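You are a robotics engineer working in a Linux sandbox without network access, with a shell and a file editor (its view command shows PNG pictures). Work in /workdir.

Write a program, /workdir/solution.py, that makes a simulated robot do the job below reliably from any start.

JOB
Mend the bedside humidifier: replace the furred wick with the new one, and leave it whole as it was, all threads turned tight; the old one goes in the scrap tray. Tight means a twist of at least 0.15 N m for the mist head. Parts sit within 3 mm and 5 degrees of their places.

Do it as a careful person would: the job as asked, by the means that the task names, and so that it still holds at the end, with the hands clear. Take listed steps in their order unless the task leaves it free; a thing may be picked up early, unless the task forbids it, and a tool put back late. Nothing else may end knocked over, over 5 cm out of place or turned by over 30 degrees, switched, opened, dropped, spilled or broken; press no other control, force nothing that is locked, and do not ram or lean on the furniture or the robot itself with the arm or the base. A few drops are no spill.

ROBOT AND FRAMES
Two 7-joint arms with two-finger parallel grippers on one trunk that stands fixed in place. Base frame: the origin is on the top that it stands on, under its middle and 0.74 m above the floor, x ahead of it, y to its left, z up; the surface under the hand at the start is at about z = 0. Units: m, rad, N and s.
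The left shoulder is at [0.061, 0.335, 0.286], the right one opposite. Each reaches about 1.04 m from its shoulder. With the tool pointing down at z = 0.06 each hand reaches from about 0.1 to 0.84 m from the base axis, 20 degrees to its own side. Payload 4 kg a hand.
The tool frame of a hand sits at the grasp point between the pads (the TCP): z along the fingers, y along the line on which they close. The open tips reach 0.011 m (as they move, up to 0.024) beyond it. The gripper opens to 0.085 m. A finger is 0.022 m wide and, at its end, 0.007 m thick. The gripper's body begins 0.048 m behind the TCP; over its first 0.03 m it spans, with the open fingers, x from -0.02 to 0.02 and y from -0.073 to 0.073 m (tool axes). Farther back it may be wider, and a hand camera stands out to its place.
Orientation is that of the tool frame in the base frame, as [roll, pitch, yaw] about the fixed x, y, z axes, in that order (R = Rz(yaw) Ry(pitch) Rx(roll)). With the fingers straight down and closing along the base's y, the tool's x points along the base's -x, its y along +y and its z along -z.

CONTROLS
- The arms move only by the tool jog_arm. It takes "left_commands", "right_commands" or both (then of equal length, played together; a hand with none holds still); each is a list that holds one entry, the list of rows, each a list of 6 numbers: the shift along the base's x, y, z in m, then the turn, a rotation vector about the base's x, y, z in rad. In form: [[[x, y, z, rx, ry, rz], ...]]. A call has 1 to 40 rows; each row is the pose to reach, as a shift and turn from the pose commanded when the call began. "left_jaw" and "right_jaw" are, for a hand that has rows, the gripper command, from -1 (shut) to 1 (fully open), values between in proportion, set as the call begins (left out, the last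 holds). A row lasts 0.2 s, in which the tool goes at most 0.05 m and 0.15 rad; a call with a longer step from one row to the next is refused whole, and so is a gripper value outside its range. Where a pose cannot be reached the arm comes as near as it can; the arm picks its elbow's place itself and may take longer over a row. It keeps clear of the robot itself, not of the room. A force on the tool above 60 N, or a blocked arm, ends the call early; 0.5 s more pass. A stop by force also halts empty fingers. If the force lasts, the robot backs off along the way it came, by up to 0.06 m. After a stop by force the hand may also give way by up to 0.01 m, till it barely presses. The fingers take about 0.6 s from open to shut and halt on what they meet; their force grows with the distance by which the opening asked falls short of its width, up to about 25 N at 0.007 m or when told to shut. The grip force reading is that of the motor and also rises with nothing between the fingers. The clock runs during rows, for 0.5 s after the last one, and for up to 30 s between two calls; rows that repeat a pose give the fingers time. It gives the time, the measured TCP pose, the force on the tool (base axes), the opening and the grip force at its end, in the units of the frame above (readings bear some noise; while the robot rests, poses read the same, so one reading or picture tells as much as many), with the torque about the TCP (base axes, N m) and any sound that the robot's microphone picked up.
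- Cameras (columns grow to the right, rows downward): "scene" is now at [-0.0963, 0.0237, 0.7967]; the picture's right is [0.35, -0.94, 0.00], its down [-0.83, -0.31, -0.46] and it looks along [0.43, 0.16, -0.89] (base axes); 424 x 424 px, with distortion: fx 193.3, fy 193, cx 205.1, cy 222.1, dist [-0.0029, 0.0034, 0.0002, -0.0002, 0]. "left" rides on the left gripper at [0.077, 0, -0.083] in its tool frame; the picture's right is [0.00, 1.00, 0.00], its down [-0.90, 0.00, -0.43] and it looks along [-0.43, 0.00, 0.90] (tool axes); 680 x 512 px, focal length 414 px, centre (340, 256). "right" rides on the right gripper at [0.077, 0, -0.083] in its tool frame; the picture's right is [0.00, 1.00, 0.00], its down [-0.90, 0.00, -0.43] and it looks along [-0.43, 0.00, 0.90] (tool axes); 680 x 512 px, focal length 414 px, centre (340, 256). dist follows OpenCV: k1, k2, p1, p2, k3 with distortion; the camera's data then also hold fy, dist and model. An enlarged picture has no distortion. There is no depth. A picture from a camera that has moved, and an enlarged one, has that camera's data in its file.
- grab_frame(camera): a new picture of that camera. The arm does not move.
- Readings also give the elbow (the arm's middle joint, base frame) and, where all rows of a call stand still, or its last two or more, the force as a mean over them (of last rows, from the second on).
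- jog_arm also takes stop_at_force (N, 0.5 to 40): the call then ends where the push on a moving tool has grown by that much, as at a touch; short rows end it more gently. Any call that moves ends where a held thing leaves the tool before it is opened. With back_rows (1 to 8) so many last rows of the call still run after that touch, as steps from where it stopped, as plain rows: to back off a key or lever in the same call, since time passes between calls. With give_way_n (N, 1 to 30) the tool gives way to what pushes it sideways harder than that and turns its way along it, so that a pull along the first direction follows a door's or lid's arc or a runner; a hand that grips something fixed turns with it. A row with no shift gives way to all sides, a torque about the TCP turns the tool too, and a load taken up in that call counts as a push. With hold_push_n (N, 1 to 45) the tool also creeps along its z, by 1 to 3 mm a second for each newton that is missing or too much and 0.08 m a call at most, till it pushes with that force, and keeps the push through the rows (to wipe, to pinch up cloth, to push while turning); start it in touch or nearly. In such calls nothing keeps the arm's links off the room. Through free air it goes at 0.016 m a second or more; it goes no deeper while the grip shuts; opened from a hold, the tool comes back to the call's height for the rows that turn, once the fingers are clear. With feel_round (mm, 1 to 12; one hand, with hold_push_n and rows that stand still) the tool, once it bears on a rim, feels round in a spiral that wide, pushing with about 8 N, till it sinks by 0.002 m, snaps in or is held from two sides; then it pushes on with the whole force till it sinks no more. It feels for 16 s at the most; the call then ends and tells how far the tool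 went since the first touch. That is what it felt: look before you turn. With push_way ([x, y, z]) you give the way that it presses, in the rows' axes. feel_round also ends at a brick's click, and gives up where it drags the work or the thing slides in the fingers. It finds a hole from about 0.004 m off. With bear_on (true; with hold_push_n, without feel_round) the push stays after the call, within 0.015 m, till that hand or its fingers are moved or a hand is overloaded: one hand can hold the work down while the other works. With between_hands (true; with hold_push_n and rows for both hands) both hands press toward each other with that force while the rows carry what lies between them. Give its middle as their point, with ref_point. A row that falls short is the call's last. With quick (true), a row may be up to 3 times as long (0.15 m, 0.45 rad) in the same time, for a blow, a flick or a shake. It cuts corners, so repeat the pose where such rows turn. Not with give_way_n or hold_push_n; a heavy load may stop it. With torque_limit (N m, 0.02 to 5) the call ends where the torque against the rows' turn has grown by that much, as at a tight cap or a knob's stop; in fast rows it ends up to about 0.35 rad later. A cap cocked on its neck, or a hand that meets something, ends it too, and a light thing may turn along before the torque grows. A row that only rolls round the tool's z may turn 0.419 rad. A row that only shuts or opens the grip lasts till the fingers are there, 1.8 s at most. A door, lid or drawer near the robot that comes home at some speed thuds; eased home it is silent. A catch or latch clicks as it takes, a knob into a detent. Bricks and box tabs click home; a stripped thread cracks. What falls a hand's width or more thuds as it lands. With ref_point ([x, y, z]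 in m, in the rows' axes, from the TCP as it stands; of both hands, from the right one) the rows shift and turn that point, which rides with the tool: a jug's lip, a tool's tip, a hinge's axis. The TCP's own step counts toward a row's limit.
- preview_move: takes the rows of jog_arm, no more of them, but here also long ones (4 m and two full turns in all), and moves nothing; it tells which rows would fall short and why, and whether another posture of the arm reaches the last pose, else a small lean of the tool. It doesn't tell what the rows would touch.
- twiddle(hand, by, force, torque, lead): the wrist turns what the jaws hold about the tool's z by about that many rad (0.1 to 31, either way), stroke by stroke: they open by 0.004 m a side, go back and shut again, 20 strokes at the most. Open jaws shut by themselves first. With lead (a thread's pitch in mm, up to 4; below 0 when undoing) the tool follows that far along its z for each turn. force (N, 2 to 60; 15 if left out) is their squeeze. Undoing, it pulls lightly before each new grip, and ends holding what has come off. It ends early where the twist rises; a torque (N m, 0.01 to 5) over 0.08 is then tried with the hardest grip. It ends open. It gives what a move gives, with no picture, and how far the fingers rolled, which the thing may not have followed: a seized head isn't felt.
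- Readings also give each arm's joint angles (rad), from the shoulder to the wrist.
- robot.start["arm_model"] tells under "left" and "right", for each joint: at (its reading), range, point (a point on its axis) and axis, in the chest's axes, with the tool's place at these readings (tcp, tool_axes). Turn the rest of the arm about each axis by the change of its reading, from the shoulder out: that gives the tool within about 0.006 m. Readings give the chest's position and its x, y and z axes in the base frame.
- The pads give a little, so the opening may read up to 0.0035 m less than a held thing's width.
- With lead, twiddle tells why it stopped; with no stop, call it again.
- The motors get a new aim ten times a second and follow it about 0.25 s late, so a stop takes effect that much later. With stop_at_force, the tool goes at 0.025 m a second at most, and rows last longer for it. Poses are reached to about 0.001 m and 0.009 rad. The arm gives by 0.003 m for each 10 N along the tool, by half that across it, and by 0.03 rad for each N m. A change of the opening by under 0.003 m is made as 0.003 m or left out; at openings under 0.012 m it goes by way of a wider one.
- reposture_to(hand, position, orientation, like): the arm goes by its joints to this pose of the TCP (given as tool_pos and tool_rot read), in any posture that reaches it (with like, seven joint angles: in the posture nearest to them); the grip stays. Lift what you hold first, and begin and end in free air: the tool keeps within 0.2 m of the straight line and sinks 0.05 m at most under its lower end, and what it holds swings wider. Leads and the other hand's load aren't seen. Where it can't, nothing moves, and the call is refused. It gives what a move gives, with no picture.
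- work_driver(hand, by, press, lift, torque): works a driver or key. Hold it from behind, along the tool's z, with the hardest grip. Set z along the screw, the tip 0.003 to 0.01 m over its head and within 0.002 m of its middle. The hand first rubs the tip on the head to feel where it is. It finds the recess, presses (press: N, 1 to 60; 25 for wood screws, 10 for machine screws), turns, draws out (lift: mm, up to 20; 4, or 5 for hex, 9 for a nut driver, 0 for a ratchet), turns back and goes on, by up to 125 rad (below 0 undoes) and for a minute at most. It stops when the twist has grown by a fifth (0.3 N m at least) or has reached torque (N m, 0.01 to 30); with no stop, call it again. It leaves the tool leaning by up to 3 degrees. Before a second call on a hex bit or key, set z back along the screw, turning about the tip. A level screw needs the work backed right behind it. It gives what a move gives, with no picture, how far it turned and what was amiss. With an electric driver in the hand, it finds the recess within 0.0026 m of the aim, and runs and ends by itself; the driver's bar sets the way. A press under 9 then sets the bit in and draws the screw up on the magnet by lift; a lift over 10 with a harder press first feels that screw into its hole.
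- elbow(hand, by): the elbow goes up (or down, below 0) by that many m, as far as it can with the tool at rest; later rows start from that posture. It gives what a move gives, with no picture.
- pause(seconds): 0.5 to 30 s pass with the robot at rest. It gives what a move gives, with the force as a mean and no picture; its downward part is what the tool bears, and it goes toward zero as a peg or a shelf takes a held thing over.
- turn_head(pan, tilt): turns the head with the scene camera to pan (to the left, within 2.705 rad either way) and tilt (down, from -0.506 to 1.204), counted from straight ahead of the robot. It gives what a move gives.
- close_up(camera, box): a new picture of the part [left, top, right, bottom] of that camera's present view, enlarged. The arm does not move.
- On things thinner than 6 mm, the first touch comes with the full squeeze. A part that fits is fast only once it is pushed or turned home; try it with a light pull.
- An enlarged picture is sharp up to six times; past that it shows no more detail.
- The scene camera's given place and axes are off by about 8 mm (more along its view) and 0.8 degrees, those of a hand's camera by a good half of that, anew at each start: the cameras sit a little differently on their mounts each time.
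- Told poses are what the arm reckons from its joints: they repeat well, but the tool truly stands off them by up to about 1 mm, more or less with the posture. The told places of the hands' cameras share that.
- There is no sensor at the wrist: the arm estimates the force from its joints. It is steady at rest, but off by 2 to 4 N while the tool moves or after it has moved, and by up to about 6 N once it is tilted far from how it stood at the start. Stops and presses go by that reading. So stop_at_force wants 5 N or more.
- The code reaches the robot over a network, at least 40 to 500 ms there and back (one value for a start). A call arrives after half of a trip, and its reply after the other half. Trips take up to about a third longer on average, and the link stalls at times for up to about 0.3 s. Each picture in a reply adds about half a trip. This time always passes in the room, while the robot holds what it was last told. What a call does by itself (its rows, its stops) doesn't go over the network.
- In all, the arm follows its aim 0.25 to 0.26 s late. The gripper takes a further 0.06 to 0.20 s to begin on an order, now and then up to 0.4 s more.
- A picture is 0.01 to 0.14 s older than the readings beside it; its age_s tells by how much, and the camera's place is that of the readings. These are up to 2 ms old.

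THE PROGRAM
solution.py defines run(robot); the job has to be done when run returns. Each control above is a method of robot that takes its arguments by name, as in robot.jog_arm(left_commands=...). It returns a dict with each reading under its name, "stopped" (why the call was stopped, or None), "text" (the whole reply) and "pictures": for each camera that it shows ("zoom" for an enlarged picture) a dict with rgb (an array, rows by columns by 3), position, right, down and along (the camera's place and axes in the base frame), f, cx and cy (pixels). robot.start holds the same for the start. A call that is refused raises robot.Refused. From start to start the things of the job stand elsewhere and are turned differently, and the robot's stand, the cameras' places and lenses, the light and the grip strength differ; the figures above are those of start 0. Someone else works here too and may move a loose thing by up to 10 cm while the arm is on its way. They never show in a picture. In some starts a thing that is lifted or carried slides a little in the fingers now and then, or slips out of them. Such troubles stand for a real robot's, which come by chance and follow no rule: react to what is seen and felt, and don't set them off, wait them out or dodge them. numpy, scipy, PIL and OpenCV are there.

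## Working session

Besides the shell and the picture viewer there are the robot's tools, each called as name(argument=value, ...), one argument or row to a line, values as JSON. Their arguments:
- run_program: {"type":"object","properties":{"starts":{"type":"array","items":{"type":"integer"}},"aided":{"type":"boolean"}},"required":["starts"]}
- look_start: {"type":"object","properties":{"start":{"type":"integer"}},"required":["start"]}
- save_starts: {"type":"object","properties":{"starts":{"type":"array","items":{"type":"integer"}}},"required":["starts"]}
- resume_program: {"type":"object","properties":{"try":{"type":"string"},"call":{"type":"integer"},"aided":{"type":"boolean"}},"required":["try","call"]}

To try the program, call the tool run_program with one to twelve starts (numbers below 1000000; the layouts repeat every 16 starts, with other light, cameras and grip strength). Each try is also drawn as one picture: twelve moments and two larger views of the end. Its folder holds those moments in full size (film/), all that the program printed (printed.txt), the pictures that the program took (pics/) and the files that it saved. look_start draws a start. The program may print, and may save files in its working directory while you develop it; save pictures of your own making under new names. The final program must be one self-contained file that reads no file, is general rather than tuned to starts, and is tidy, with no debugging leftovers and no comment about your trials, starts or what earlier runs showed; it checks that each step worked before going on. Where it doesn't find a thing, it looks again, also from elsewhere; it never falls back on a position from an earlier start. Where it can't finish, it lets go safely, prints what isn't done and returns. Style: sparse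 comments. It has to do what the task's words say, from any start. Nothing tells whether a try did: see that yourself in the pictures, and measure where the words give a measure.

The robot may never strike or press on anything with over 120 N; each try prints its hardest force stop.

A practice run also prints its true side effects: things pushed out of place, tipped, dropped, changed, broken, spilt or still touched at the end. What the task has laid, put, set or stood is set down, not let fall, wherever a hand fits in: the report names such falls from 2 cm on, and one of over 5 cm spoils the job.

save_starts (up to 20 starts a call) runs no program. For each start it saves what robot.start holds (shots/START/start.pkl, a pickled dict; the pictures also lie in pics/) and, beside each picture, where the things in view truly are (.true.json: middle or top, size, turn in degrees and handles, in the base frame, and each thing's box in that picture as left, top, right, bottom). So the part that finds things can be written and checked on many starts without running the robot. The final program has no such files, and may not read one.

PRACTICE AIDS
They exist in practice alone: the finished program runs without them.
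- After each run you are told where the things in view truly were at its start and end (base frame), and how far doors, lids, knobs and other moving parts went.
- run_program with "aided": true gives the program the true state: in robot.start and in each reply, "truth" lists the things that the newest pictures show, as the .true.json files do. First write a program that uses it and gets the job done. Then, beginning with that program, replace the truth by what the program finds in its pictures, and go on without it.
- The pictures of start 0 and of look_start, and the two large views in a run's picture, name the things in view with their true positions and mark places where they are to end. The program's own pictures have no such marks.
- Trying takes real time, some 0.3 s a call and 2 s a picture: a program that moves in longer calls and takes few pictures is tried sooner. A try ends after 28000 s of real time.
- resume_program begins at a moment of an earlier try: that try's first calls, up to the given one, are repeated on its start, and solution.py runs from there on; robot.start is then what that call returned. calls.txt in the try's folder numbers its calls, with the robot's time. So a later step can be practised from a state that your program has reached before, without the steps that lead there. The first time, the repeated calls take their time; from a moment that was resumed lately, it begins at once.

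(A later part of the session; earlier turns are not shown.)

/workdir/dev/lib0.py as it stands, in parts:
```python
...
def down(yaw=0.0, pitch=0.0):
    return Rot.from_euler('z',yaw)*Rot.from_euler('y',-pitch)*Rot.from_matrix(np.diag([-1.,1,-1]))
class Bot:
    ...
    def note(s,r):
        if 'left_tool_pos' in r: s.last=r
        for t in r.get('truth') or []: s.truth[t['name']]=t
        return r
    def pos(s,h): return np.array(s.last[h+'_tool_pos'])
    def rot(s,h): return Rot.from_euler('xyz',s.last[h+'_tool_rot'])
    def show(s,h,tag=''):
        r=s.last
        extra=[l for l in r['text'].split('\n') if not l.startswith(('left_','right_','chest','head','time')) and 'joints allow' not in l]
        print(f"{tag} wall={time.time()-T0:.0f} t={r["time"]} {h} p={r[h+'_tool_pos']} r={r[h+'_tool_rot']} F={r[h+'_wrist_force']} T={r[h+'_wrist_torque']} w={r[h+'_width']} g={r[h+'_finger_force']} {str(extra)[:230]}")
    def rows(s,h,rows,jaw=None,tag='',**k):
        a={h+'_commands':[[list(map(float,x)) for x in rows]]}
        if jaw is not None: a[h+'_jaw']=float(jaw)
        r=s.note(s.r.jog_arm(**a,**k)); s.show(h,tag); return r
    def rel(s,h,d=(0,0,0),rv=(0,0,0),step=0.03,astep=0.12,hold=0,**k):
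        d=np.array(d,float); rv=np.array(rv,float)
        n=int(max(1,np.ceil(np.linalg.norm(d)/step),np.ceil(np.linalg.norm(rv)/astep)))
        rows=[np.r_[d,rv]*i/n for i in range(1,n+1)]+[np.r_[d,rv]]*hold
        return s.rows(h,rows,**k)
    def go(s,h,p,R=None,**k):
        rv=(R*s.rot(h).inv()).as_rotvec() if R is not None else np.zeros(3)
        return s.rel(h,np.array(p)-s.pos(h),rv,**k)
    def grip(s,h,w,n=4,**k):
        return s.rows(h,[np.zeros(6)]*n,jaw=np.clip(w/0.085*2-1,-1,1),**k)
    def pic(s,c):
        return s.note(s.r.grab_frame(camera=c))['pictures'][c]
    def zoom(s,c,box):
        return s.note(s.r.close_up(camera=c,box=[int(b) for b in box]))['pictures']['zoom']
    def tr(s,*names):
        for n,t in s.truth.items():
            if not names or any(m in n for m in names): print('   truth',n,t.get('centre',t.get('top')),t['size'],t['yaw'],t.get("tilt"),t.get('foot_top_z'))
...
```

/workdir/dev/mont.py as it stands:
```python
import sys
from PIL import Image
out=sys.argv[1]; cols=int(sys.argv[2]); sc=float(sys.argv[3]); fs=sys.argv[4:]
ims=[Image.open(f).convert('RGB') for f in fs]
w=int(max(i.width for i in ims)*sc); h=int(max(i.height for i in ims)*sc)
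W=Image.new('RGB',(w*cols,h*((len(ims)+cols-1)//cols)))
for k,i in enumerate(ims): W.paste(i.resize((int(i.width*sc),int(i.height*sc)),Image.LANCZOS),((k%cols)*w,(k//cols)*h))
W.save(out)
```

resume_program(
  try="006_start12",
  call=61,
  aided=true,
)

```text
start 12: the program ran to its end; ended at 280 s after 35 calls; force stops 0; side effects: hm body is still touched; hm collar is still touched; picture: runs/008_start12/film.png
truly, at the start (base frame, m): humidifier body middle [0.277, 0.015, 0.056], turned -137.0 degrees; new wick middle [0.286, -0.094, 0.053], turned -15.0 degrees; humidifier hood middle [0.277, 0.015, 0.119], turned -137.0 degrees; scrap tray inside top [0.239, 0.172, 0.014], turned -90.0 degrees; humidifier leaflet middle [0.585, -0.033, 0.133], turned -83.0 degrees; humidifier parts board middle [0.281, -0.023, 0.016], turned -90.0 degrees; scrap tray middle [0.239, 0.172, 0.023], turned -90.0 degrees
truly, at the end (base frame, m): humidifier body middle [0.28, 0.014, 0.056], turned -145.0 degrees; new wick middle [0.286, -0.093, 0.053], turned -15.0 degrees; humidifier hood middle [0.39, -0.199, 0.051], turned -136.0 degrees; mist head middle [0.28, 0.014, 0.105], turned -106.0 degrees; furred wick middle [0.28, 0.014, 0.075], turned -145.0 degrees; scrap tray inside top [0.239, 0.172, 0.014], turned -90.0 degrees; humidifier parts board middle [0.281, -0.023, 0.016], turned -90.0 degrees; scrap tray middle [0.239, 0.172, 0.023], turned -90.0 degrees; humidifier leaflet middle [0.585, -0.033, 0.133], turned -83.0 degrees
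015, 0.105] [0.044, 0.044, 0.034] -74.0 0 [0.088, 0.122]
 t=267.0 right p=[0.282, 0.0167, 0.1074] r=[3.141, 0.014, -2.141] F=[5.2, -2.5, 24.5] T=[-0.26, 0.56, 0.1] w=0.0424 g=21.1 []
   truth humidifier body [0.281, 0.015, 0.056] [0.112, 0.112, 0.092] -140.0 0 [0.01, 0.102]
   truth mist head [0.281, 0.015, 0.105] [0.044, 0.044, 0.034] -78.0 0 [0.088, 0.122]
 t=268.8 right p=[0.2821, 0.0166, 0.1074] r=[-3.141, 0.014, -2.215] F=[3.1, -2.8, 26.2] T=[-0.2, 0.18, 0.22] w=0.0424 g=21.3 []
   truth humidifier body [0.281, 0.015, 0.056] [0.112, 0.112, 0.092] -140.0 0 [0.01, 0.102]
   truth mist head [0.281, 0.015, 0.105] [0.044, 0.044, 0.034] -82.0 0 [0.088, 0.122]
 t=270.6 right p=[0.2823, 0.0163, 0.1074] r=[-3.141, 0.016, -2.278] F=[5.4, -2.3, 25.7] T=[-0.41, 0.54, 0.27] w=0.0424 g=20.9 []
   truth humidifier body [0.281, 0.015, 0.056] [0.112, 0.112, 0.092] -141.0 0 [0.01, 0.102]
   truth mist head [0.281, 0.015, 0.105] [0.044, 0.044, 0.034] -86.0 0 [0.088, 0.122]
 t=272.4 right p=[0.2822, 0.0158, 0.1074] r=[3.142, 0.014, -2.352] F=[6.2, -2.5, 24.2] T=[-0.26, 0.59, 0.16] w=0.0424 g=21.3 []
   truth humidifier body [0.281, 0.015, 0.056] [0.112, 0.112, 0.092] -142.0 0 [0.01, 0.102]
   truth mist head [0.281, 0.015, 0.105] [0.044, 0.044, 0.034] -90.0 0 [0.088, 0.122]
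 t=274.2 right p=[0.2821, 0.0155, 0.1074] r=[-3.142, 0.014, -2.422] F=[3.9, -2.3, 26.5] T=[-0.5, 0.15, 0.39] w=0.0424 g=21.1 []
   truth humidifier body [0.281, 0.014, 0.056] [0.112, 0.112, 0.092] -143.0 0 [0.01, 0.102]
   truth mist head [0.281, 0.014, 0.105] [0.044, 0.044, 0.034] -94.0 0 [0.088, 0.122]
 t=276.0 right p=[0.282, 0.0153, 0.1072] r=[3.141, 0.014, -2.483] F=[3.6, -2.5, 24.2] T=[-0.19, 0.15, 0.71] w=0.0424 g=21.1 []
   truth humidifier body [0.28, 0.014, 0.056] [0.112, 0.112, 0.092] -143.0 0 [0.01, 0.102]
   truth mist head [0.28, 0.014, 0.105] [0.044, 0.044, 0.034] -97.0 0 [0.088, 0.122]
 t=277.8 right p=[0.2819, 0.0148, 0.1072] r=[-3.141, 0.014, -2.566] F=[3.9, -3.3, 24.9] T=[-0.34, 0.26, 0.29] w=0.0424 g=21.3 []
   truth humidifier body [0.28, 0.014, 0.056] [0.112, 0.112, 0.092] -145.0 0 [0.01, 0.102]
   truth mist head [0.28, 0.014, 0.105] [0.044, 0.044, 0.034] -102.0 0 [0.088, 0.122]
 t=279.6 right p=[0.2818, 0.0147, 0.1075] r=[3.142, 0.014, -2.634] F=[4.9, -4.1, 24.3] T=[-0.17, 0.47, 0.42] w=0.0424 g=21.2 []
   truth humidifier body [0.28, 0.014, 0.056] [0.112, 0.112, 0.092] -145.0 0 [0.01, 0.102]
   truth mist head [0.28, 0.014, 0.105] [0.044, 0.044, 0.034] -106.0 0 [0.088, 0.122]
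```

```bash
cd /workdir; cat $(ls -d runs/* | tail -1)/printed.txt | cut -c1-330 | sed 's/\[0.112, 0.112, 0.092\]//; s/\[0.044, 0.044, 0.034\]//' | awk '/truth/{printf "%s",$0; next}{printf "\n%s",$0}' | sed 's/truth humidifier//; s/truth mist//; s/  */ /g'
```

```text
 t=179.3 right p=[0.2764, 0.0139, 0.14] r=[3.136, 0.002, -2.534] F=[2.8, 0.4, 1.1] T=[-0.09, 0.29, 0.07] w=0.0424 g=22.0 []
 t=183.2 right p=[0.2778, 0.0142, 0.1276] r=[-3.14, -0.007, -2.536] F=[2.4, -0.4, 0.6] T=[0.01, 0.07, 0.15] w=0.0424 g=21.3 ["stopped in row 16 (right hand): the force on the tool changed by as much as was asked; the commanded pose now lies on the row's line, as far along as the tool got"]
tw t=249.7 right p=[0.2776, 0.0135, 0.1222] r=[-3.138, 0.012, -1.663] F=[0.7, -1.8, 0.7] T=[0.19, -0.1, 0.0] w=0.064 g=0.0 ['fingers rolled: 17.977', 'strokes: 6'] body [0.278, 0.014, 0.056] -134.0 0 [0.01, 0.102] head [0.278, 0.014, 0.105] -50.0 0 [0.088, 0.122]
 t=251.7 right p=[0.2777, 0.0134, 0.1222] r=[-3.138, 0.012, -1.663] F=[0.9, -1.6, 0.8] T=[0.17, -0.07, 0.01] w=0.0424 g=22.2 []
 t=254.3 right p=[0.2781, 0.0155, 0.1106] r=[-3.14, 0.016, -1.663] F=[-0.5, -2.0, 19.1] T=[-0.1, 0.15, 0.0] w=0.0424 g=21.2 [] body [0.278, 0.014, 0.056] -134.0 0 [0.01, 0.102] head [0.278, 0.014, 0.105] -50.0 0 [0.088, 0.122]
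 t=256.1 right p=[0.2783, 0.0157, 0.1073] r=[3.142, 0.012, -1.733] F=[-0.8, -3.5, 24.7] T=[-0.16, 0.06, -0.09] w=0.0424 g=21.0 [] body [0.278, 0.014, 0.056] -134.0 0 [0.01, 0.102] head [0.278, 0.014, 0.105] -54.0 0 [0.088, 0.122]
 t=257.9 right p=[0.2784, 0.0157, 0.1073] r=[-3.141, 0.012, -1.791] F=[-1.0, -4.1, 25.8] T=[-0.31, 0.02, 0.46] w=0.0424 g=21.3 [] body [0.278, 0.014, 0.056] -134.0 0 [0.01, 0.102] head [0.278, 0.014, 0.105] -58.0 0 [0.088, 0.122]
 t=259.7 right p=[0.2788, 0.0158, 0.1073] r=[3.141, 0.011, -1.864] F=[0.5, -2.8, 23.3] T=[-0.33, 0.26, 0.41] w=0.0424 g=21.6 [] body [0.278, 0.014, 0.056] -135.0 0 [0.01, 0.102] head [0.278, 0.014, 0.105] -62.0 0 [0.088, 0.122]
 t=261.5 right p=[0.2789, 0.0158, 0.1074] r=[-3.141, 0.01, -1.923] F=[0.9, -2.9, 26.2] T=[-0.31, 0.49, 0.47] w=0.0424 g=21.2 [] body [0.278, 0.014, 0.056] -135.0 0 [0.01, 0.102] head [0.278, 0.014, 0.105] -65.0 0 [0.088, 0.122]
 t=263.4 right p=[0.2791, 0.0158, 0.1074] r=[-3.141, 0.009, -1.997] F=[0.7, -3.4, 23.9] T=[-0.36, 0.37, 0.44] w=0.0424 g=20.7 [] body [0.278, 0.014, 0.056] -135.0 0 [0.01, 0.102] head [0.278, 0.014, 0.105] -69.0 0 [0.088, 0.122]
 t=265.2 right p=[0.2802, 0.0166, 0.1073] r=[3.14, 0.009, -2.08] F=[0.2, -0.5, 25.3] T=[-0.77, -0.54, 0.35] w=0.0424 g=21.1 [] body [0.279, 0.015, 0.056] -137.0 0 [0.01, 0.102] head [0.279, 0.015, 0.105] -74.0 0 [0.088, 0.122]
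 t=267.0 right p=[0.282, 0.0167, 0.1074] r=[3.141, 0.014, -2.141] F=[5.2, -2.5, 24.5] T=[-0.26, 0.56, 0.1] w=0.0424 g=21.1 [] body [0.281, 0.015, 0.056] -140.0 0 [0.01, 0.102] head [0.281, 0.015, 0.105] -78.0 0 [0.088, 0.122]
 t=268.8 right p=[0.2821, 0.0166, 0.1074] r=[-3.141, 0.014, -2.215] F=[3.1, -2.8, 26.2] T=[-0.2, 0.18, 0.22] w=0.0424 g=21.3 [] body [0.281, 0.015, 0.056] -140.0 0 [0.01, 0.102] head [0.281, 0.015, 0.105] -82.0 0 [0.088, 0.122]
 t=270.6 right p=[0.2823, 0.0163, 0.1074] r=[-3.141, 0.016, -2.278] F=[5.4, -2.3, 25.7] T=[-0.41, 0.54, 0.27] w=0.0424 g=20.9 [] body [0.281, 0.015, 0.056] -141.0 0 [0.01, 0.102] head [0.281, 0.015, 0.105] -86.0 0 [0.088, 0.122]
 t=272.4 right p=[0.2822, 0.0158, 0.1074] r=[3.142, 0.014, -2.352] F=[6.2, -2.5, 24.2] T=[-0.26, 0.59, 0.16] w=0.0424 g=21.3 [] body [0.281, 0.015, 0.056] -142.0 0 [0.01, 0.102] head [0.281, 0.015, 0.105] -90.0 0 [0.088, 0.122]
 t=274.2 right p=[0.2821, 0.0155, 0.1074] r=[-3.142, 0.014, -2.422] F=[3.9, -2.3, 26.5] T=[-0.5, 0.15, 0.39] w=0.0424 g=21.1 [] body [0.281, 0.014, 0.056] -143.0 0 [0.01, 0.102] head [0.281, 0.014, 0.105] -94.0 0 [0.088, 0.122]
 t=276.0 right p=[0.282, 0.0153, 0.1072] r=[3.141, 0.014, -2.483] F=[3.6, -2.5, 24.2] T=[-0.19, 0.15, 0.71] w=0.0424 g=21.1 [] body [0.28, 0.014, 0.056] -143.0 0 [0.01, 0.102] head [0.28, 0.014, 0.105] -97.0 0 [0.088, 0.122]
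 t=277.8 right p=[0.2819, 0.0148, 0.1072] r=[-3.141, 0.014, -2.566] F=[3.9, -3.3, 24.9] T=[-0.34, 0.26, 0.29] w=0.0424 g=21.3 [] body [0.28, 0.014, 0.056] -145.0 0 [0.01, 0.102] head [0.28, 0.014, 0.105] -102.0 0 [0.088, 0.122]
 t=279.6 right p=[0.2818, 0.0147, 0.1075] r=[3.142, 0.014, -2.634] F=[4.9, -4.1, 24.3] T=[-0.17, 0.47, 0.42] w=0.0424 g=21.2 [] body [0.28, 0.014, 0.056] -145.0 0 [0.01, 0.102] head [0.28, 0.014, 0.105] -106.0 0 [0.088, 0.122]
```

```bash
cd /workdir; sed -i 's/print(f"{tag} t={r\[.time.\]}/print(f"{tag} wall={time.time()-T0:.0f} t={r["time"]}/; 1s/$/, time\nT0=time.time()/' dev/lib0.py; head -3 dev/lib0.py; cat > dev/e6.py <<'E'
def run(robot):
    b=Bot(robot)
    c=[0.2772,0.0138]
    b.go('right',[0.39,-0.07,0.175],down(0))
    b.go('right',[0.39,-0.07,0.055])
    b.rel('right',[0,0,-0.02],step=0.002,stop_at_force=5)
    b.grip('right',0.06)
    b.rel('right',[0,0,0.13])
    b.go('right',[c[0],c[1],0.17],down(0))
    b.pic('right'); b.tr('mist','furred','body')
    b.go('right',[c[0],c[1],0.127],down(0),step=0.01)
    b.grip('right',0)
    b.pic('right'); b.zoom('left',[240,150,440,300])
    for i in range(3): b.rel('right',[0,0,0.004],step=0.002,hold=2)
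    b.rel('right',[0,0,0.075],step=0.01)
    b.pic('right'); b.zoom('right',[240,150,440,300]); b.pic('left'); b.tr('furred','body')
    for dx in (0,0.001,0.002,0.003):
        b.go('right',[c[0],c[1]+dx,0.205],down(0),step=0.005,hold=2)
        b.rel('right',[0,0,-0.02],step=0.001,stop_at_force=6)
        b.pic('left'); b.tr('furred','body')
        b.rel('right',[0,0,0.21-b.pos('right')[2]],step=0.005)
E
cat dev/lib0.py dev/e6.py > solution.py; cat > dev/pr.sh <<'E'
cat $(ls -d /workdir/runs/* | tail -1)/printed.txt | cut -c1-${1:-260} | sed 's/\[0.112, 0.112, 0.092\]//; s/\[0.044, 0.044, 0.034\]//; s/\[0.022, 0.022, 0.086\]//;s/\[0.112, 0.112, 0.082\]//' | awk '/truth/{printf "%s",$0; next}{printf "\n%s",$0}' | sed 's/truth humidifier//g; s/truth//g; s/  */ /g; s/the force on the tool changed.*/FORCE/'
E
```

```text
import numpy as np, cv2, pickle, time
T0=time.time()
from scipy.spatial.transform import Rotation as Rot
```

resume_program(
  try="006_start12",
  call=61,
  aided=true,
)

```text
start 12: the program ran to its end; ended at 231 s after 34 calls; force stops 0; side effects: hm furred is still touched; picture: runs/009_start12/film.png
truly, at the start (base frame, m): humidifier body middle [0.277, 0.015, 0.056], turned -137.0 degrees; new wick middle [0.286, -0.094, 0.053], turned -15.0 degrees; humidifier hood middle [0.277, 0.015, 0.119], turned -137.0 degrees; scrap tray inside top [0.239, 0.172, 0.014], turned -90.0 degrees; humidifier leaflet middle [0.585, -0.033, 0.133], turned -83.0 degrees; humidifier parts board middle [0.281, -0.023, 0.016], turned -90.0 degrees; scrap tray middle [0.239, 0.172, 0.023], turned -90.0 degrees
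truly, at the end (base frame, m): humidifier body middle [0.277, 0.014, 0.056], turned -133.0 degrees; new wick middle [0.286, -0.094, 0.053], turned -15.0 degrees; humidifier hood middle [0.39, -0.199, 0.051], turned -136.0 degrees; mist head middle [0.389, -0.07, 0.027], turned -135.0 degrees; furred wick middle [0.277, 0.015, 0.158], turned -134.0 degrees; scrap tray inside top [0.239, 0.172, 0.014], turned -90.0 degrees; scrap tray middle [0.239, 0.172, 0.023], turned -90.0 degrees; humidifier parts board middle [0.281, -0.023, 0.016], turned -90.0 degrees; humidifier leaflet middle [0.585, -0.033, 0.133], turned -83.0 degrees
=0.022 g=22.0 []
   truth humidifier body [0.277, 0.014, 0.056] [0.112, 0.112, 0.092] -133.0 0 [0.01, 0.102]
   truth furred wick [0.277, 0.014, 0.162] [0.022, 0.022, 0.086] -133.0 0 [0.119, 0.205]
 wall=33 t=200.8 right p=[0.277, 0.0143, 0.2048] r=[-3.138, -0.002, 3.14] F=[2.6, -0.9, 1.1] T=[0.09, 0.3, 0.0] w=0.022 g=22.1 []
 wall=37 t=205.4 right p=[0.2775, 0.0142, 0.1846] r=[-3.138, -0.004, 3.14] F=[1.4, -1.1, 1.3] T=[0.09, 0.26, 0.04] w=0.022 g=21.7 []
   truth humidifier body [0.277, 0.014, 0.056] [0.112, 0.112, 0.092] -133.0 0 [0.01, 0.102]
   truth furred wick [0.277, 0.014, 0.133] [0.022, 0.022, 0.086] -134.0 0 [0.09, 0.176]
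 wall=40 t=207.4 right p=[0.2775, 0.0138, 0.2104] r=[-3.138, -0.004, 3.14] F=[0.9, -1.6, -2.5] T=[0.11, 0.02, -0.01] w=0.022 g=22.2 []
 wall=41 t=208.8 right p=[0.2765, 0.0154, 0.2048] r=[3.14, 0.002, 3.14] F=[1.4, -1.3, -0.4] T=[0.12, 0.07, 0.01] w=0.022 g=21.7 []
 wall=47 t=213.4 right p=[0.2772, 0.0143, 0.1849] r=[-3.142, 0.002, 3.14] F=[0.8, -0.5, 1.7] T=[-0.15, -0.08, 0.07] w=0.022 g=22.2 []
   truth humidifier body [0.277, 0.014, 0.056] [0.112, 0.112, 0.092] -133.0 0 [0.01, 0.102]
   truth furred wick [0.277, 0.014, 0.133] [0.022, 0.022, 0.086] -134.0 0 [0.09, 0.176]
 wall=50 t=215.4 right p=[0.2769, 0.0149, 0.2099] r=[3.14, 0.002, 3.14] F=[1.3, -0.7, -1.4] T=[0.06, 0.06, -0.1] w=0.022 g=21.3 []
 wall=51 t=216.7 right p=[0.2771, 0.0161, 0.2049] r=[3.14, 0.002, 3.14] F=[1.8, -1.7, 0.5] T=[0.27, 0.1, -0.07] w=0.022 g=21.0 []
 wall=57 t=221.3 right p=[0.2775, 0.0155, 0.1855] r=[-3.136, 0.002, 3.14] F=[1.7, -4.3, 2.6] T=[-0.08, 0.24, 0.06] w=0.022 g=21.4 []
   truth humidifier body [0.277, 0.014, 0.056] [0.112, 0.112, 0.092] -133.0 0 [0.01, 0.102]
   truth furred wick [0.277, 0.015, 0.134] [0.022, 0.022, 0.086] -134.0 1 [0.091, 0.177]
 wall=61 t=223.1 right p=[0.2772, 0.0162, 0.2094] r=[3.14, 0.002, 3.14] F=[1.3, -2.0, -0.3] T=[0.23, 0.25, 0.04] w=0.022 g=22.1 []
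 wall=62 t=224.3 right p=[0.2772, 0.0167, 0.2048] r=[3.14, 0.002, 3.14] F=[0.8, -2.4, 0.1] T=[0.24, 0.08, 0.01] w=0.022 g=21.2 []
 wall=69 t=229.0 right p=[0.2775, 0.0159, 0.1848] r=[-3.14, 0.002, 3.14] F=[1.0, -3.7, 0.4] T=[0.06, 0.18, 0.04] w=0.022 g=21.9 []
   truth humidifier body [0.277, 0.014, 0.056] [0.112, 0.112, 0.092] -133.0 0 [0.01, 0.102]
   truth furred wick [0.278, 0.015, 0.133] [0.022, 0.022, 0.086] -134.0 1 [0.09, 0.176]
 wall=72 t=230.9 right p=[0.2769, 0.0162, 0.2102] r=[3.14, 0.002, 3.14] F=[-0.8, -2.2, -2.3] T=[0.25, -0.05, 0.1] w=0.022 g=22.2 []
```

```bash
cd /workdir; bash dev/pr.sh | head -16; R=$(ls -d runs/* | tail -1); ls $R/pics/*.png | xargs -n1 basename | tr '\n' ' '; python3 dev/mont.py pics/m.png 3 0.75 $(ls $R/pics/*.png | grep -v 000_ | tail -10 | head -6)
```

```text
 wall=4 t=178.9 right p=[0.3902, -0.0697, 0.1751] r=[3.141, -0.002, -3.136] F=[1.0, 0.5, -0.5] T=[-0.15, 0.0, 0.08] w=0.0424 g=22.0 []
 wall=6 t=180.6 right p=[0.3896, -0.0694, 0.0546] r=[-3.14, -0.001, -3.133] F=[2.9, -3.0, -0.6] T=[0.32, 0.25, 0.11] w=0.0424 g=21.3 []
 wall=10 t=182.8 right p=[0.3899, -0.0699, 0.0431] r=[-3.14, -0.002, -3.133] F=[1.7, -0.6, 1.1] T=[0.08, 0.1, 0.2] w=0.0424 g=21.7 ["stopped in row 8 (right hand): FORCE
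 wall=13 t=184.8 right p=[0.3899, -0.0699, 0.0431] r=[-3.14, -0.002, 3.14] F=[1.5, 0.1, 0.3] T=[-0.02, 0.02, 0.17] w=0.06 g=0.0 []
 wall=14 t=186.4 right p=[0.3895, -0.07, 0.1733] r=[3.141, 0.0, -3.141] F=[0.8, 0.0, -1.0] T=[-0.03, 0.09, -0.1] w=0.06 g=0.0 []
 wall=15 t=188.1 right p=[0.2771, 0.0141, 0.1702] r=[-3.138, 0.002, 3.14] F=[2.6, -2.0, 0.3] T=[0.26, 0.26, -0.03] w=0.06 g=0.0 [] body [0.277, 0.014, 0.056] -133.0 0 [0.01, 0.102] mist head [0.389, -0.07, 0.027] -135.0 0 [0.01, 0.044] furred wick [0.277, 0.014, 0.075] -133.0 0 [0.032, 0.118]
 wall=17 t=189.9 right p=[0.277, 0.0131, 0.1263] r=[3.136, -0.004, -3.135] F=[1.3, -0.5, 0.8] T=[0.05, -0.17, 0.11] w=0.06 g=0.2 []
 wall=20 t=191.9 right p=[0.2771, 0.0131, 0.1266] r=[3.136, -0.002, -3.135] F=[1.5, -0.8, 1.3] T=[0.09, -0.13, 0.1] w=0.022 g=21.9 []
 wall=23 t=193.7 right p=[0.2773, 0.0132, 0.1309] r=[3.136, -0.002, -3.135] F=[1.1, -0.9, -1.5] T=[0.11, -0.17, 0.04] w=0.022 g=21.8 []
 wall=25 t=195.1 right p=[0.277, 0.0133, 0.1352] r=[3.136, -0.002, -3.135] F=[0.9, -0.6, -1.2] T=[0.03, -0.13, 0.04] w=0.022 g=21.6 []
 wall=27 t=196.5 right p=[0.2775, 0.0129, 0.1388] r=[3.136, -0.002, -3.135] F=[0.9, -0.2, -1.4] T=[0.04, -0.11, 0.06] w=0.022 g=21.6 []
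 wall=29 t=198.8 right p=[0.2775, 0.0133, 0.2142] r=[3.136, -0.002, -3.135] F=[1.4, -1.3, -0.6] T=[0.11, 0.08, 0.02] w=0.022 g=22.0 [] body [0.277, 0.014, 0.056] -133.0 0 [0.01, 0.102] furred wick [0.277, 0.014, 0.162] -133.0 0 [0.119, 0.205]
 wall=33 t=200.8 right p=[0.277, 0.0143, 0.2048] r=[-3.138, -0.002, 3.14] F=[2.6, -0.9, 1.1] T=[0.09, 0.3, 0.0] w=0.022 g=22.1 []
 wall=37 t=205.4 right p=[0.2775, 0.0142, 0.1846] r=[-3.138, -0.004, 3.14] F=[1.4, -1.1, 1.3] T=[0.09, 0.26, 0.04] w=0.022 g=21.7 [] body [0.277, 0.014, 0.056] -133.0 0 [0.01, 0.102] furred wick [0.277, 0.014, 0.133] -134.0 0 [0.09, 0.176]
 wall=40 t=207.4 right p=[0.2775, 0.0138, 0.2104] r=[-3.138, -0.004, 3.14] F=[0.9, -1.6, -2.5] T=[0.11, 0.02, -0.01] w=0.022 g=22.2 []
080_zoom.png 088_right.png 091_right.png 092_zoom.png 098_right.png 099_zoom.png 100_left.png 103_left.png 108_left.png 113_left.png 117_left.png 
```

View /workdir/pics/m.png

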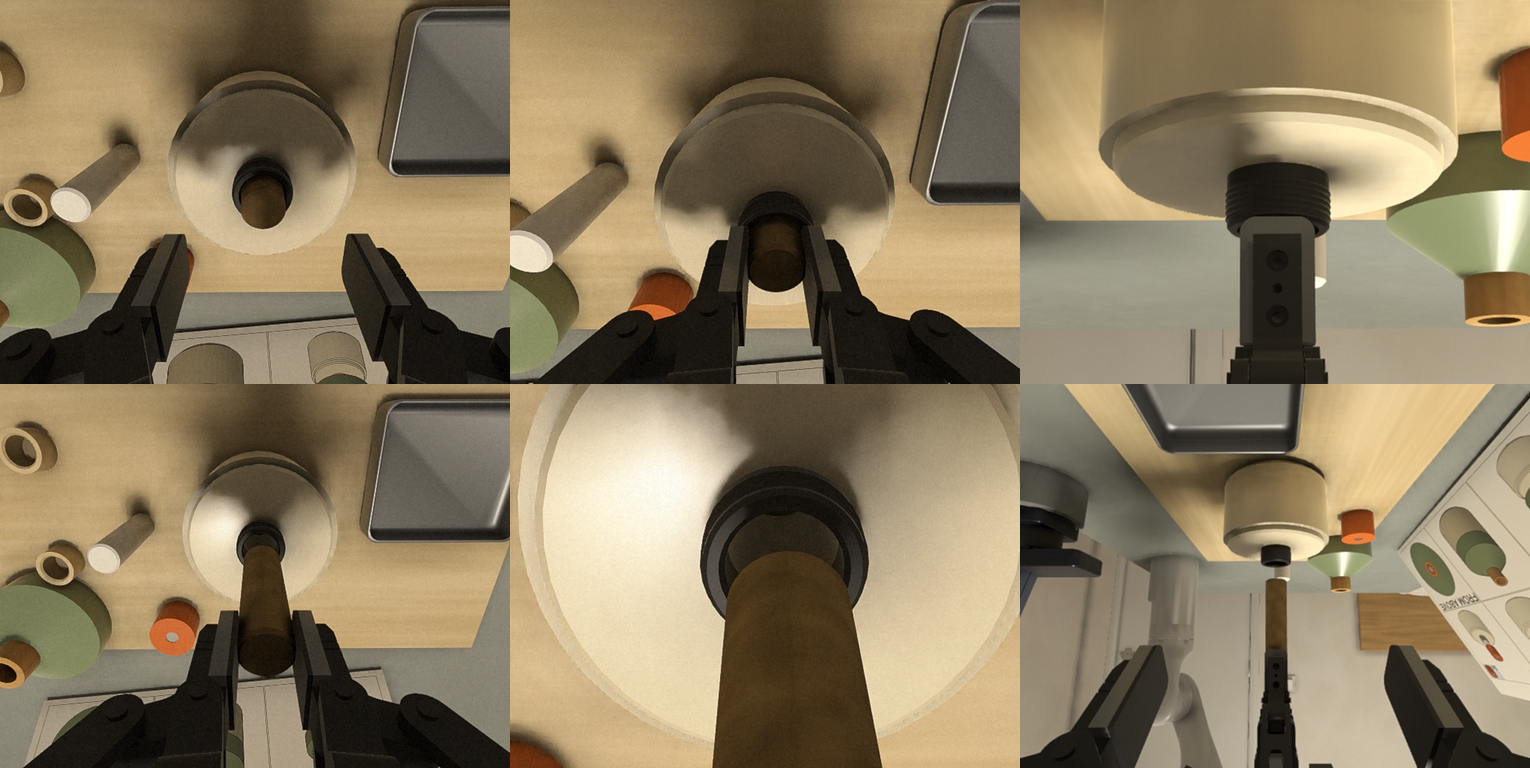

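```bash
cd /workdir; grep -o '{"name": "new wick[^}]*}' shots/2/pics/000_scene.true.json; python3 - <<'E'
import pickle
for s in range(16):
    st=pickle.load(open(f'shots/{s}/start.pkl','rb'))
    print(s,st['left_joint angles'],st['right_joint angles'])
E
cat > dev/e7.py <<'E'
def run(robot):
    b=Bot(robot)
    def pv(h,poses):
        rows=[list(np.r_[np.array(p)-b.pos(h),(R*b.rot(h).inv()).as_rotvec()]) for p,R in poses]
        try:
            r=robot.preview_move(**{h+'_commands':[rows]})
            print('PV',h,[p for p,R in poses],{k:v for k,v in r.items() if k not in('truth','pictures')})
        except robot.Refused as e: print('refused',e)
    for h,sg in (('left',1),('right',-1)):
        r=b.note(robot.reposture_to(hand=h,position=[0.33,sg*0.52,0.38],orientation=list(down(0).as_euler('xyz')),like=[-sg*0.6 if h=='left' else -0.6,0.1,0,1.5,0,1.5,1.57]))
        b.show(h,'rep'); print(r[h+'_joint angles'],r[h+'_elbow'])
    print(r['text'])
    b.pic('scene')
    pv('right',[([0.3,0,0.3],down(0)),([0.3,0,0.12],down(0))])
    pv('right',[([0.159,-0.233,0.3],down(0)),([0.159,-0.233,0.03],down(0))])
    pv('left',[([0.3,0.,0.35],down(0)),([0.159,-0.233,0.3],down(0)),([0.159,-0.233,0.03],down(0))])
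    pv('left',[([0.8,0.147,0.3],down(0)),([0.8,0.147,0.05],down(0))])
    pv('left',[([0.106,0.075,0.3],down(0)),([0.106,0.075,0.1],down(0))])
    b.go('right',[0.35,-0.12,0.35],down(0))
    b.go('left',[0.35,0.20,0.42],down(-np.pi/2,np.pi/2+0.44),step=0.03,astep=0.1)
    b.pic('left')
    b.go('right',[0.35,-0.12,0.35],down(np.pi/2))
    b.pic('left')
E
cat dev/lib0.py dev/e7.py > solution.py
```

```text
{"name": "new wick", "centre": [0.159, -0.233, 0.011], "size": [0.022, 0.022, 0.086], "yaw": 88.0, "tilt": 90, "foot_top_z": [-0.001, 0.023], "box": [236, 233, 245, 251]}
0 [0.096, 0.271, 0.63, 1.445, -0.159, 1.477, -2.611] [0.887, 0.45, -0.002, 1.204, 0.0, 1.489, 2.251]
1 [0.12, 0.408, -0.59, 1.48, 0.23, 1.323, 2.414] [2.049, -0.744, 1.374, 1.812, 0.728, 1.525, 2.356]
2 [0.29, 0.154, -0.403, 1.478, 0.059, 1.52, 2.45] [2.093, -0.468, 1.311, 1.627, 0.454, 1.635, 2.361]
3 [-0.984, 0.62, -1.707, 1.511, 0.62, 1.696, 2.477] [0.654, 0.316, -0.126, 1.55, 0.04, 1.279, 2.358]
4 [2.201, -0.548, 1.29, 1.611, 0.529, 1.681, 2.25] [0.361, 0.162, -0.33, 1.511, 0.052, 1.477, 2.45]
5 [0.559, 0.234, -0.168, 1.55, 0.04, 1.363, 2.412] [-0.703, 0.562, -1.333, 1.56, 0.55, 1.456, 2.48]
6 [-0.051, 0.253, -0.597, 1.463, 0.143, 1.468, 2.597] [-0.389, 0.487, -0.956, 1.468, 0.4, 1.393, 2.557]
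7 [-0.094, 0.265, -0.625, 1.6, 0.162, 1.326, 2.59] [0.176, 0.398, -0.531, 1.421, 0.201, 1.377, 2.431]
8 [2.309, -0.712, 1.258, 1.744, 0.674, 1.639, 2.054] [-0.122, 0.365, -0.77, 1.609, 0.262, 1.274, 2.45]
9 [0.148, 0.283, -0.41, 1.443, 0.112, 1.438, 2.58] [-0.562, 0.579, -1.257, 1.489, 0.552, 1.47, 2.44]
10 [0.391, 0.215, -0.368, 1.419, 0.077, 1.522, 2.388] [-0.595, 0.353, -1.286, 1.517, 0.339, 1.524, 2.45]
11 [0.147, 0.304, -0.419, 1.522, 0.126, 1.342, 2.564] [-0.44, 0.579, -1.147, 1.45, 0.525, 1.447, 2.429]
12 [2.166, -0.506, 1.339, 1.655, 0.494, 1.609, 2.302] [-0.019, 0.358, -0.712, 1.428, 0.232, 1.442, 2.45]
13 [0.012, 0.396, -0.737, 1.403, 0.264, 1.443, 2.4] [2.096, -0.487, 1.306, 1.658, 0.468, 1.614, 2.339]
14 [-0.253, 0.106, -0.564, 1.665, 0.059, 1.386, 2.822] [0.054, 0.384, -0.649, 1.47, 0.236, 1.363, 2.429]
15 [-0.246, 0.271, 0.48, 1.632, -0.129, 1.272, -2.393] [0.812, 0.368, -0.005, 1.339, 0.002, 1.435, 2.323]
```

run_program(
  starts=[2],
  aided=true,
)

```text
start 2: the program ran to its end; ended at 36 s after 13 calls; force stops 0; side effects: none; picture: runs/010_start2/film.png
truly, at the start (base frame, m): humidifier body middle [0.385, -0.057, 0.056], turned -70.0 degrees; new wick middle [0.159, -0.233, 0.011], turned 88.0 degrees; humidifier hood middle [0.385, -0.057, 0.119], turned -70.0 degrees; mist head middle [0.385, -0.057, 0.105], turned -70.0 degrees; scrap tray inside top [0.334, 0.12, 0.014], turned -91.0 degrees; scrap tray middle [0.334, 0.12, 0.023], turned -91.0 degrees; humidifier parts board middle [0.369, -0.076, 0.016], turned -91.0 degrees; humidifier leaflet middle [0.651, -0.105, 0.133], turned -90.0 degrees
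truly, at the end (base frame, m): humidifier body middle [0.385, -0.057, 0.056], turned -70.0 degrees; new wick middle [0.159, -0.233, 0.011], turned 88.0 degrees; humidifier hood middle [0.385, -0.057, 0.119], turned -70.0 degrees; mist head middle [0.385, -0.057, 0.105], turned -70.0 degrees; scrap tray inside top [0.334, 0.12, 0.014], turned -91.0 degrees; humidifier parts board middle [0.369, -0.076, 0.016], turned -91.0 degrees; humidifier leaflet middle [0.651, -0.105, 0.133], turned -90.0 degrees; scrap tray middle [0.334, 0.12, 0.023], turned -91.0 degrees
41, -0.005, -3.14]
right_wrist_force: [-0.2, -2.0, -0.5]
right_wrist_torque: [0.49, 0.13, -0.22]
right_width: 0.0851
right_finger_force: 0.1
right_joint angles: [-1.676, 0.585, -1.815, 1.557, 0.571, 1.721, 3.051]
right_elbow: [0.0229, -0.554, 0.6401]
chest position: [-0.0001, -0.0001, 0.2858]
chest axes: [[1.0, 0.0, 0.0], [0.0, 1.0, 0.0], [0.0, 0.0, 1.0]]
head pan, tilt: [-0.215, 1.091]
PV right [[0.3, 0, 0.3], [0.3, 0, 0.12]] {'stopped': None, 'text': 'every row is in reach', 'every row is in reach': ''}
PV right [[0.159, -0.233, 0.3], [0.159, -0.233, 0.03]] {'stopped': None, 'text': 'right hand would fall short: row 2 (row 2: joint 4 at its end (1 is at the shoulder); short by 0.141 m and 0.0 rad; no clear posture reaches the last pose from here; it does with the tool turned by [-0.524, 0.0, 0.0] rad about the base axes)', 'right hand would fall short': 'row 2 (row 2: joint 4 at its end (1 is at the shoulder); short by 0.141 m and 0.0 rad; no clear posture reaches the last pose from here; it does with the tool turned by [-0.524, 0.0, 0.0] rad about the base axes)'}
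PV left [[0.3, 0.0, 0.35], [0.159, -0.233, 0.3], [0.159, -0.233, 0.03]] {'stopped': None, 'text': 'every row is in reach', 'every row is in reach': ''}
PV left [[0.8, 0.147, 0.3], [0.8, 0.147, 0.05]] {'stopped': None, 'text': 'left hand would fall short: row 1, 2 (row 1: joint 4, 6 at its end (1 is at the shoulder); short by 0.124 m and 0.0 rad; no clear posture reaches the last pose from here; it does with the tool turned by [0.0, -0.524, 0.0] rad about the base axes)', 'left hand would fall short': 'row 1, 2 (row 1: joint 4, 6 at its end (1 is at the shoulder); short by 0.124 m and 0.0 rad; no clear posture reaches the last pose from here; it does with the tool turned by [0.0, -0.524, 0.0] rad about the base axes)'}
PV left [[0.106, 0.075, 0.3], [0.106, 0.075, 0.1]] {'stopped': None, 'text': 'every row is in reach', 'every row is in reach': ''}
 wall=17 t=24.1 right p=[0.3505, -0.1212, 0.3499] r=[3.14, 0.003, -3.14] F=[-0.5, -0.8, 0.5] T=[0.16, -0.09, -0.08] w=0.0851 g=0.0 []
 wall=21 t=29.4 left p=[0.3472, 0.238, 0.4162] r=[-0.618, 1.279, -2.033] F=[3.0, -3.2, -0.6] T=[-0.73, -0.19, -0.22] w=0.0851 g=0.1 ['left hand out of reach, approached as far as the arm can: row 22 (row 22: joint 2, 7 at its end (1 is at the shoulder); short by 0.011 m and 0.087 rad)']
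 wall=25 t=34.6 right p=[0.3495, -0.1187, 0.3503] r=[-3.14, 0.0, -1.576] F=[-1.1, -2.0, -1.9] T=[0.36, -0.13, -0.13] w=0.0851 g=0.0 []
```

```bash
cd /workdir; R=$(ls -d runs/* | tail -1); cat $R/printed.txt | cut -c1-900 | head -40;  python3 dev/mont.py pics/m.png 3 0.9 $(ls $R/pics/*.png | grep -v 000_ )
```

```text
rep wall=4 t=6.0 left p=[0.33, 0.5201, 0.3799] r=[-3.141, 0.0, -3.14] F=[0.5, -1.2, -0.6] T=[0.06, -0.32, -0.04] w=0.0851 g=0.0 []
[-1.686, 0.579, -1.817, 1.559, 0.567, 1.714, 3.054] [0.0208, 0.5519, 0.6411]
rep wall=11 t=16.6 right p=[0.3302, -0.5199, 0.3798] r=[3.141, -0.005, -3.14] F=[-0.2, -2.0, -0.5] T=[0.49, 0.13, -0.22] w=0.0851 g=0.1 []
[-1.676, 0.585, -1.815, 1.557, 0.571, 1.721, 3.051] [0.0229, -0.554, 0.6401]
time: 16.6
left_tool_pos: [0.33, 0.52, 0.3799]
left_tool_rot: [3.14, 0.0, -3.14]
left_wrist_force: [0.5, -1.3, -0.6]
left_wrist_torque: [0.08, -0.32, -0.05]
left_width: 0.0851
left_finger_force: 0.0
left_joint angles: [-1.686, 0.578, -1.815, 1.56, 0.567, 1.714, 3.054]
left_elbow: [0.0211, 0.5519, 0.6419]
right_tool_pos: [0.3302, -0.5199, 0.3798]
right_tool_rot: [3.141, -0.005, -3.14]
right_wrist_force: [-0.2, -2.0, -0.5]
right_wrist_torque: [0.49, 0.13, -0.22]
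right_width: 0.0851
right_finger_force: 0.1
right_joint angles: [-1.676, 0.585, -1.815, 1.557, 0.571, 1.721, 3.051]
right_elbow: [0.0229, -0.554, 0.6401]
chest position: [-0.0001, -0.0001, 0.2858]
chest axes: [[1.0, 0.0, 0.0], [0.0, 1.0, 0.0], [0.0, 0.0, 1.0]]
head pan, tilt: [-0.215, 1.091]
PV right [[0.3, 0, 0.3], [0.3, 0, 0.12]] {'stopped': None, 'text': 'every row is in reach', 'every row is in reach': ''}
PV right [[0.159, -0.233, 0.3], [0.159, -0.233, 0.03]] {'stopped': None, 'text': 'right hand would fall short: row 2 (row 2: joint 4 at its end (1 is at the shoulder); short by 0.141 m and 0.0 rad; no clear posture reaches the last pose from here; it does with the tool turned by [-0.524, 0.0, 0.0] rad about the base axes)', 'right hand would fall short': 'row 2 (row 2: joint 4 at its end (1 is at the shoulder); short by 0.141 m and 0.0 rad; no clear posture reaches the last pose from here; it does with the tool turned by [-0.524, 0.0, 0.0] rad about the base axes)'}
PV left [[0.3, 0.0, 0.35], [0.159, -0.233, 0.3], [0.159, -0.233, 0.03]] {'stopped': None, 'text': 'every row is in reach', 'every row is in reach': ''}
PV left [[0.8, 0.147, 0.3], [0.8, 0.147, 0.05]] {'stopped': None, 'text': 'left hand would fall short: row 1, 2 (row 1: joint 4, 6 at its end (1 is at the shoulder); short by 0.124 m and 0.0 rad; no clear posture reaches the last pose from here; it does with the tool turned by [0.0, -0.524, 0.0] rad about the base axes)', 'left hand would fall short': 'row 1, 2 (row 1: joint 4, 6 at its end (1 is at the shoulder); short by 0.124 m and 0.0 rad; no clear posture reaches the last pose from here; it does with the tool turned by [0.0, -0.524, 0.0] rad about the base axes)'}
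PV left [[0.106, 0.075, 0.3], [0.106, 0.075, 0.1]] {'stopped': None, 'text': 'every row is in reach', 'every row is in reach': ''}
 wall=17 t=24.1 right p=[0.3505, -0.1212, 0.3499] r=[3.14, 0.003, -3.14] F=[-0.5, -0.8, 0.5] T=[0.16, -0.09, -0.08] w=0.0851 g=0.0 []
 wall=21 t=29.4 left p=[0.3472, 0.238, 0.4162] r=[-0.618, 1.279, -2.033] F=[3.0, -3.2, -0.6] T=[-0.73, -0.19, -0.22] w=0.0851 g=0.1 ['left hand out of reach, approached as far as the arm can: row 22 (row 22: joint 2, 7 at its end (1 is at the shoulder); short by 0.011 m and 0.087 rad)']
 wall=25 t=34.6 right p=[0.3495, -0.1187, 0.3503] r=[-3.14, 0.0, -1.576] F=[-1.1, -2.0, -1.9] T=[0.36, -0.13, -0.13] w=0.0851 g=0.0 []
```

View /workdir/pics/m.png

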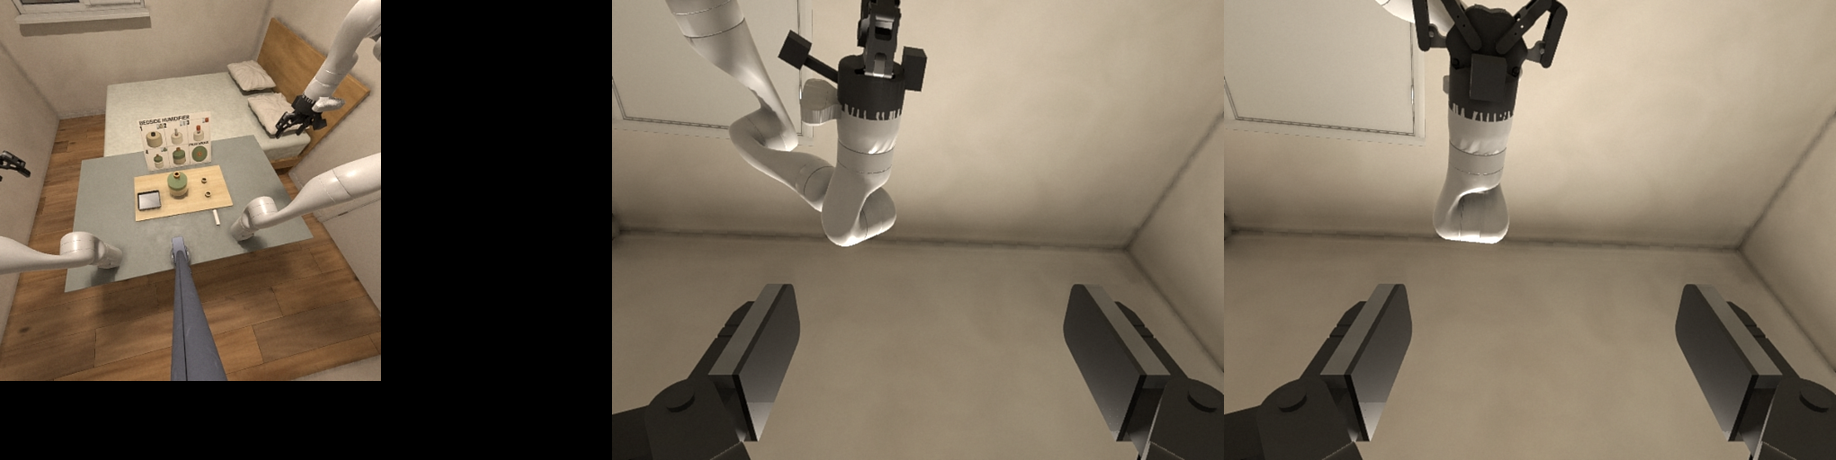

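```bash
cd /workdir; cat > dev/io.py <<'E'
E
rm dev/io.py; cat > dev/pio.py <<'E'
import json, numpy as np
from PIL import Image
def load(f):
    f=f[:-4] if f.endswith('.png') else f
    p={k:(np.array(v) if isinstance(v,list) else v) for k,v in json.load(open(f+'.json')).items()}
    p['rgb']=np.array(Image.open(f+'.png').convert('RGB')); return p
E
python3 - <<'E'
import sys,glob; sys.path.insert(0,'dev')
from pio import *; import cv2
fs=sorted(f for f in glob.glob('runs/010_start2/pics/*left.png') if '000_' not in f)
out=[]
for f,tcp in zip(fs,([0.3505,-0.1212,0.3499],[0.3495,-0.1187,0.3503])):
    p=load(f); s=0.0005
    X,Z=np.meshgrid(np.arange(-0.12,0.12,s),np.arange(0.36,0.02,-s))
    P=np.stack([tcp[0]-X,np.full_like(X,tcp[1]),tcp[2]+Z],-1)-p['position']
    z=P@p['along']; u=p['cx']+p['f']*(P@p['right'])/z; v=p['cy']+p['f']*(P@p['down'])/z
    im=cv2.remap(p['rgb'],u.astype('f4'),v.astype('f4'),cv2.INTER_CUBIC)
    im=(255*(im/255)**0.6).astype('u1')
    for x in np.arange(-0.1,0.11,0.02):
        c=int((x+0.12)/s); cv2.line(im,(c,0),(c,680),(255,0,0),1); cv2.putText(im,f'{x*100:.0f}',(c+2,12),0,0.4,(0,0,255))
    for zz in np.arange(0.04,0.36,0.02):
        r=int((0.36-zz)/s); cv2.line(im,(0,r),(480,r),(255,0,0),1); cv2.putText(im,f'{zz*100:.0f}',(2,r-2),0,0.4,(0,0,255))
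    out.append(im)
Image.fromarray(np.hstack(out)).save('pics/m.png')
E
```

```text
(no output)
```

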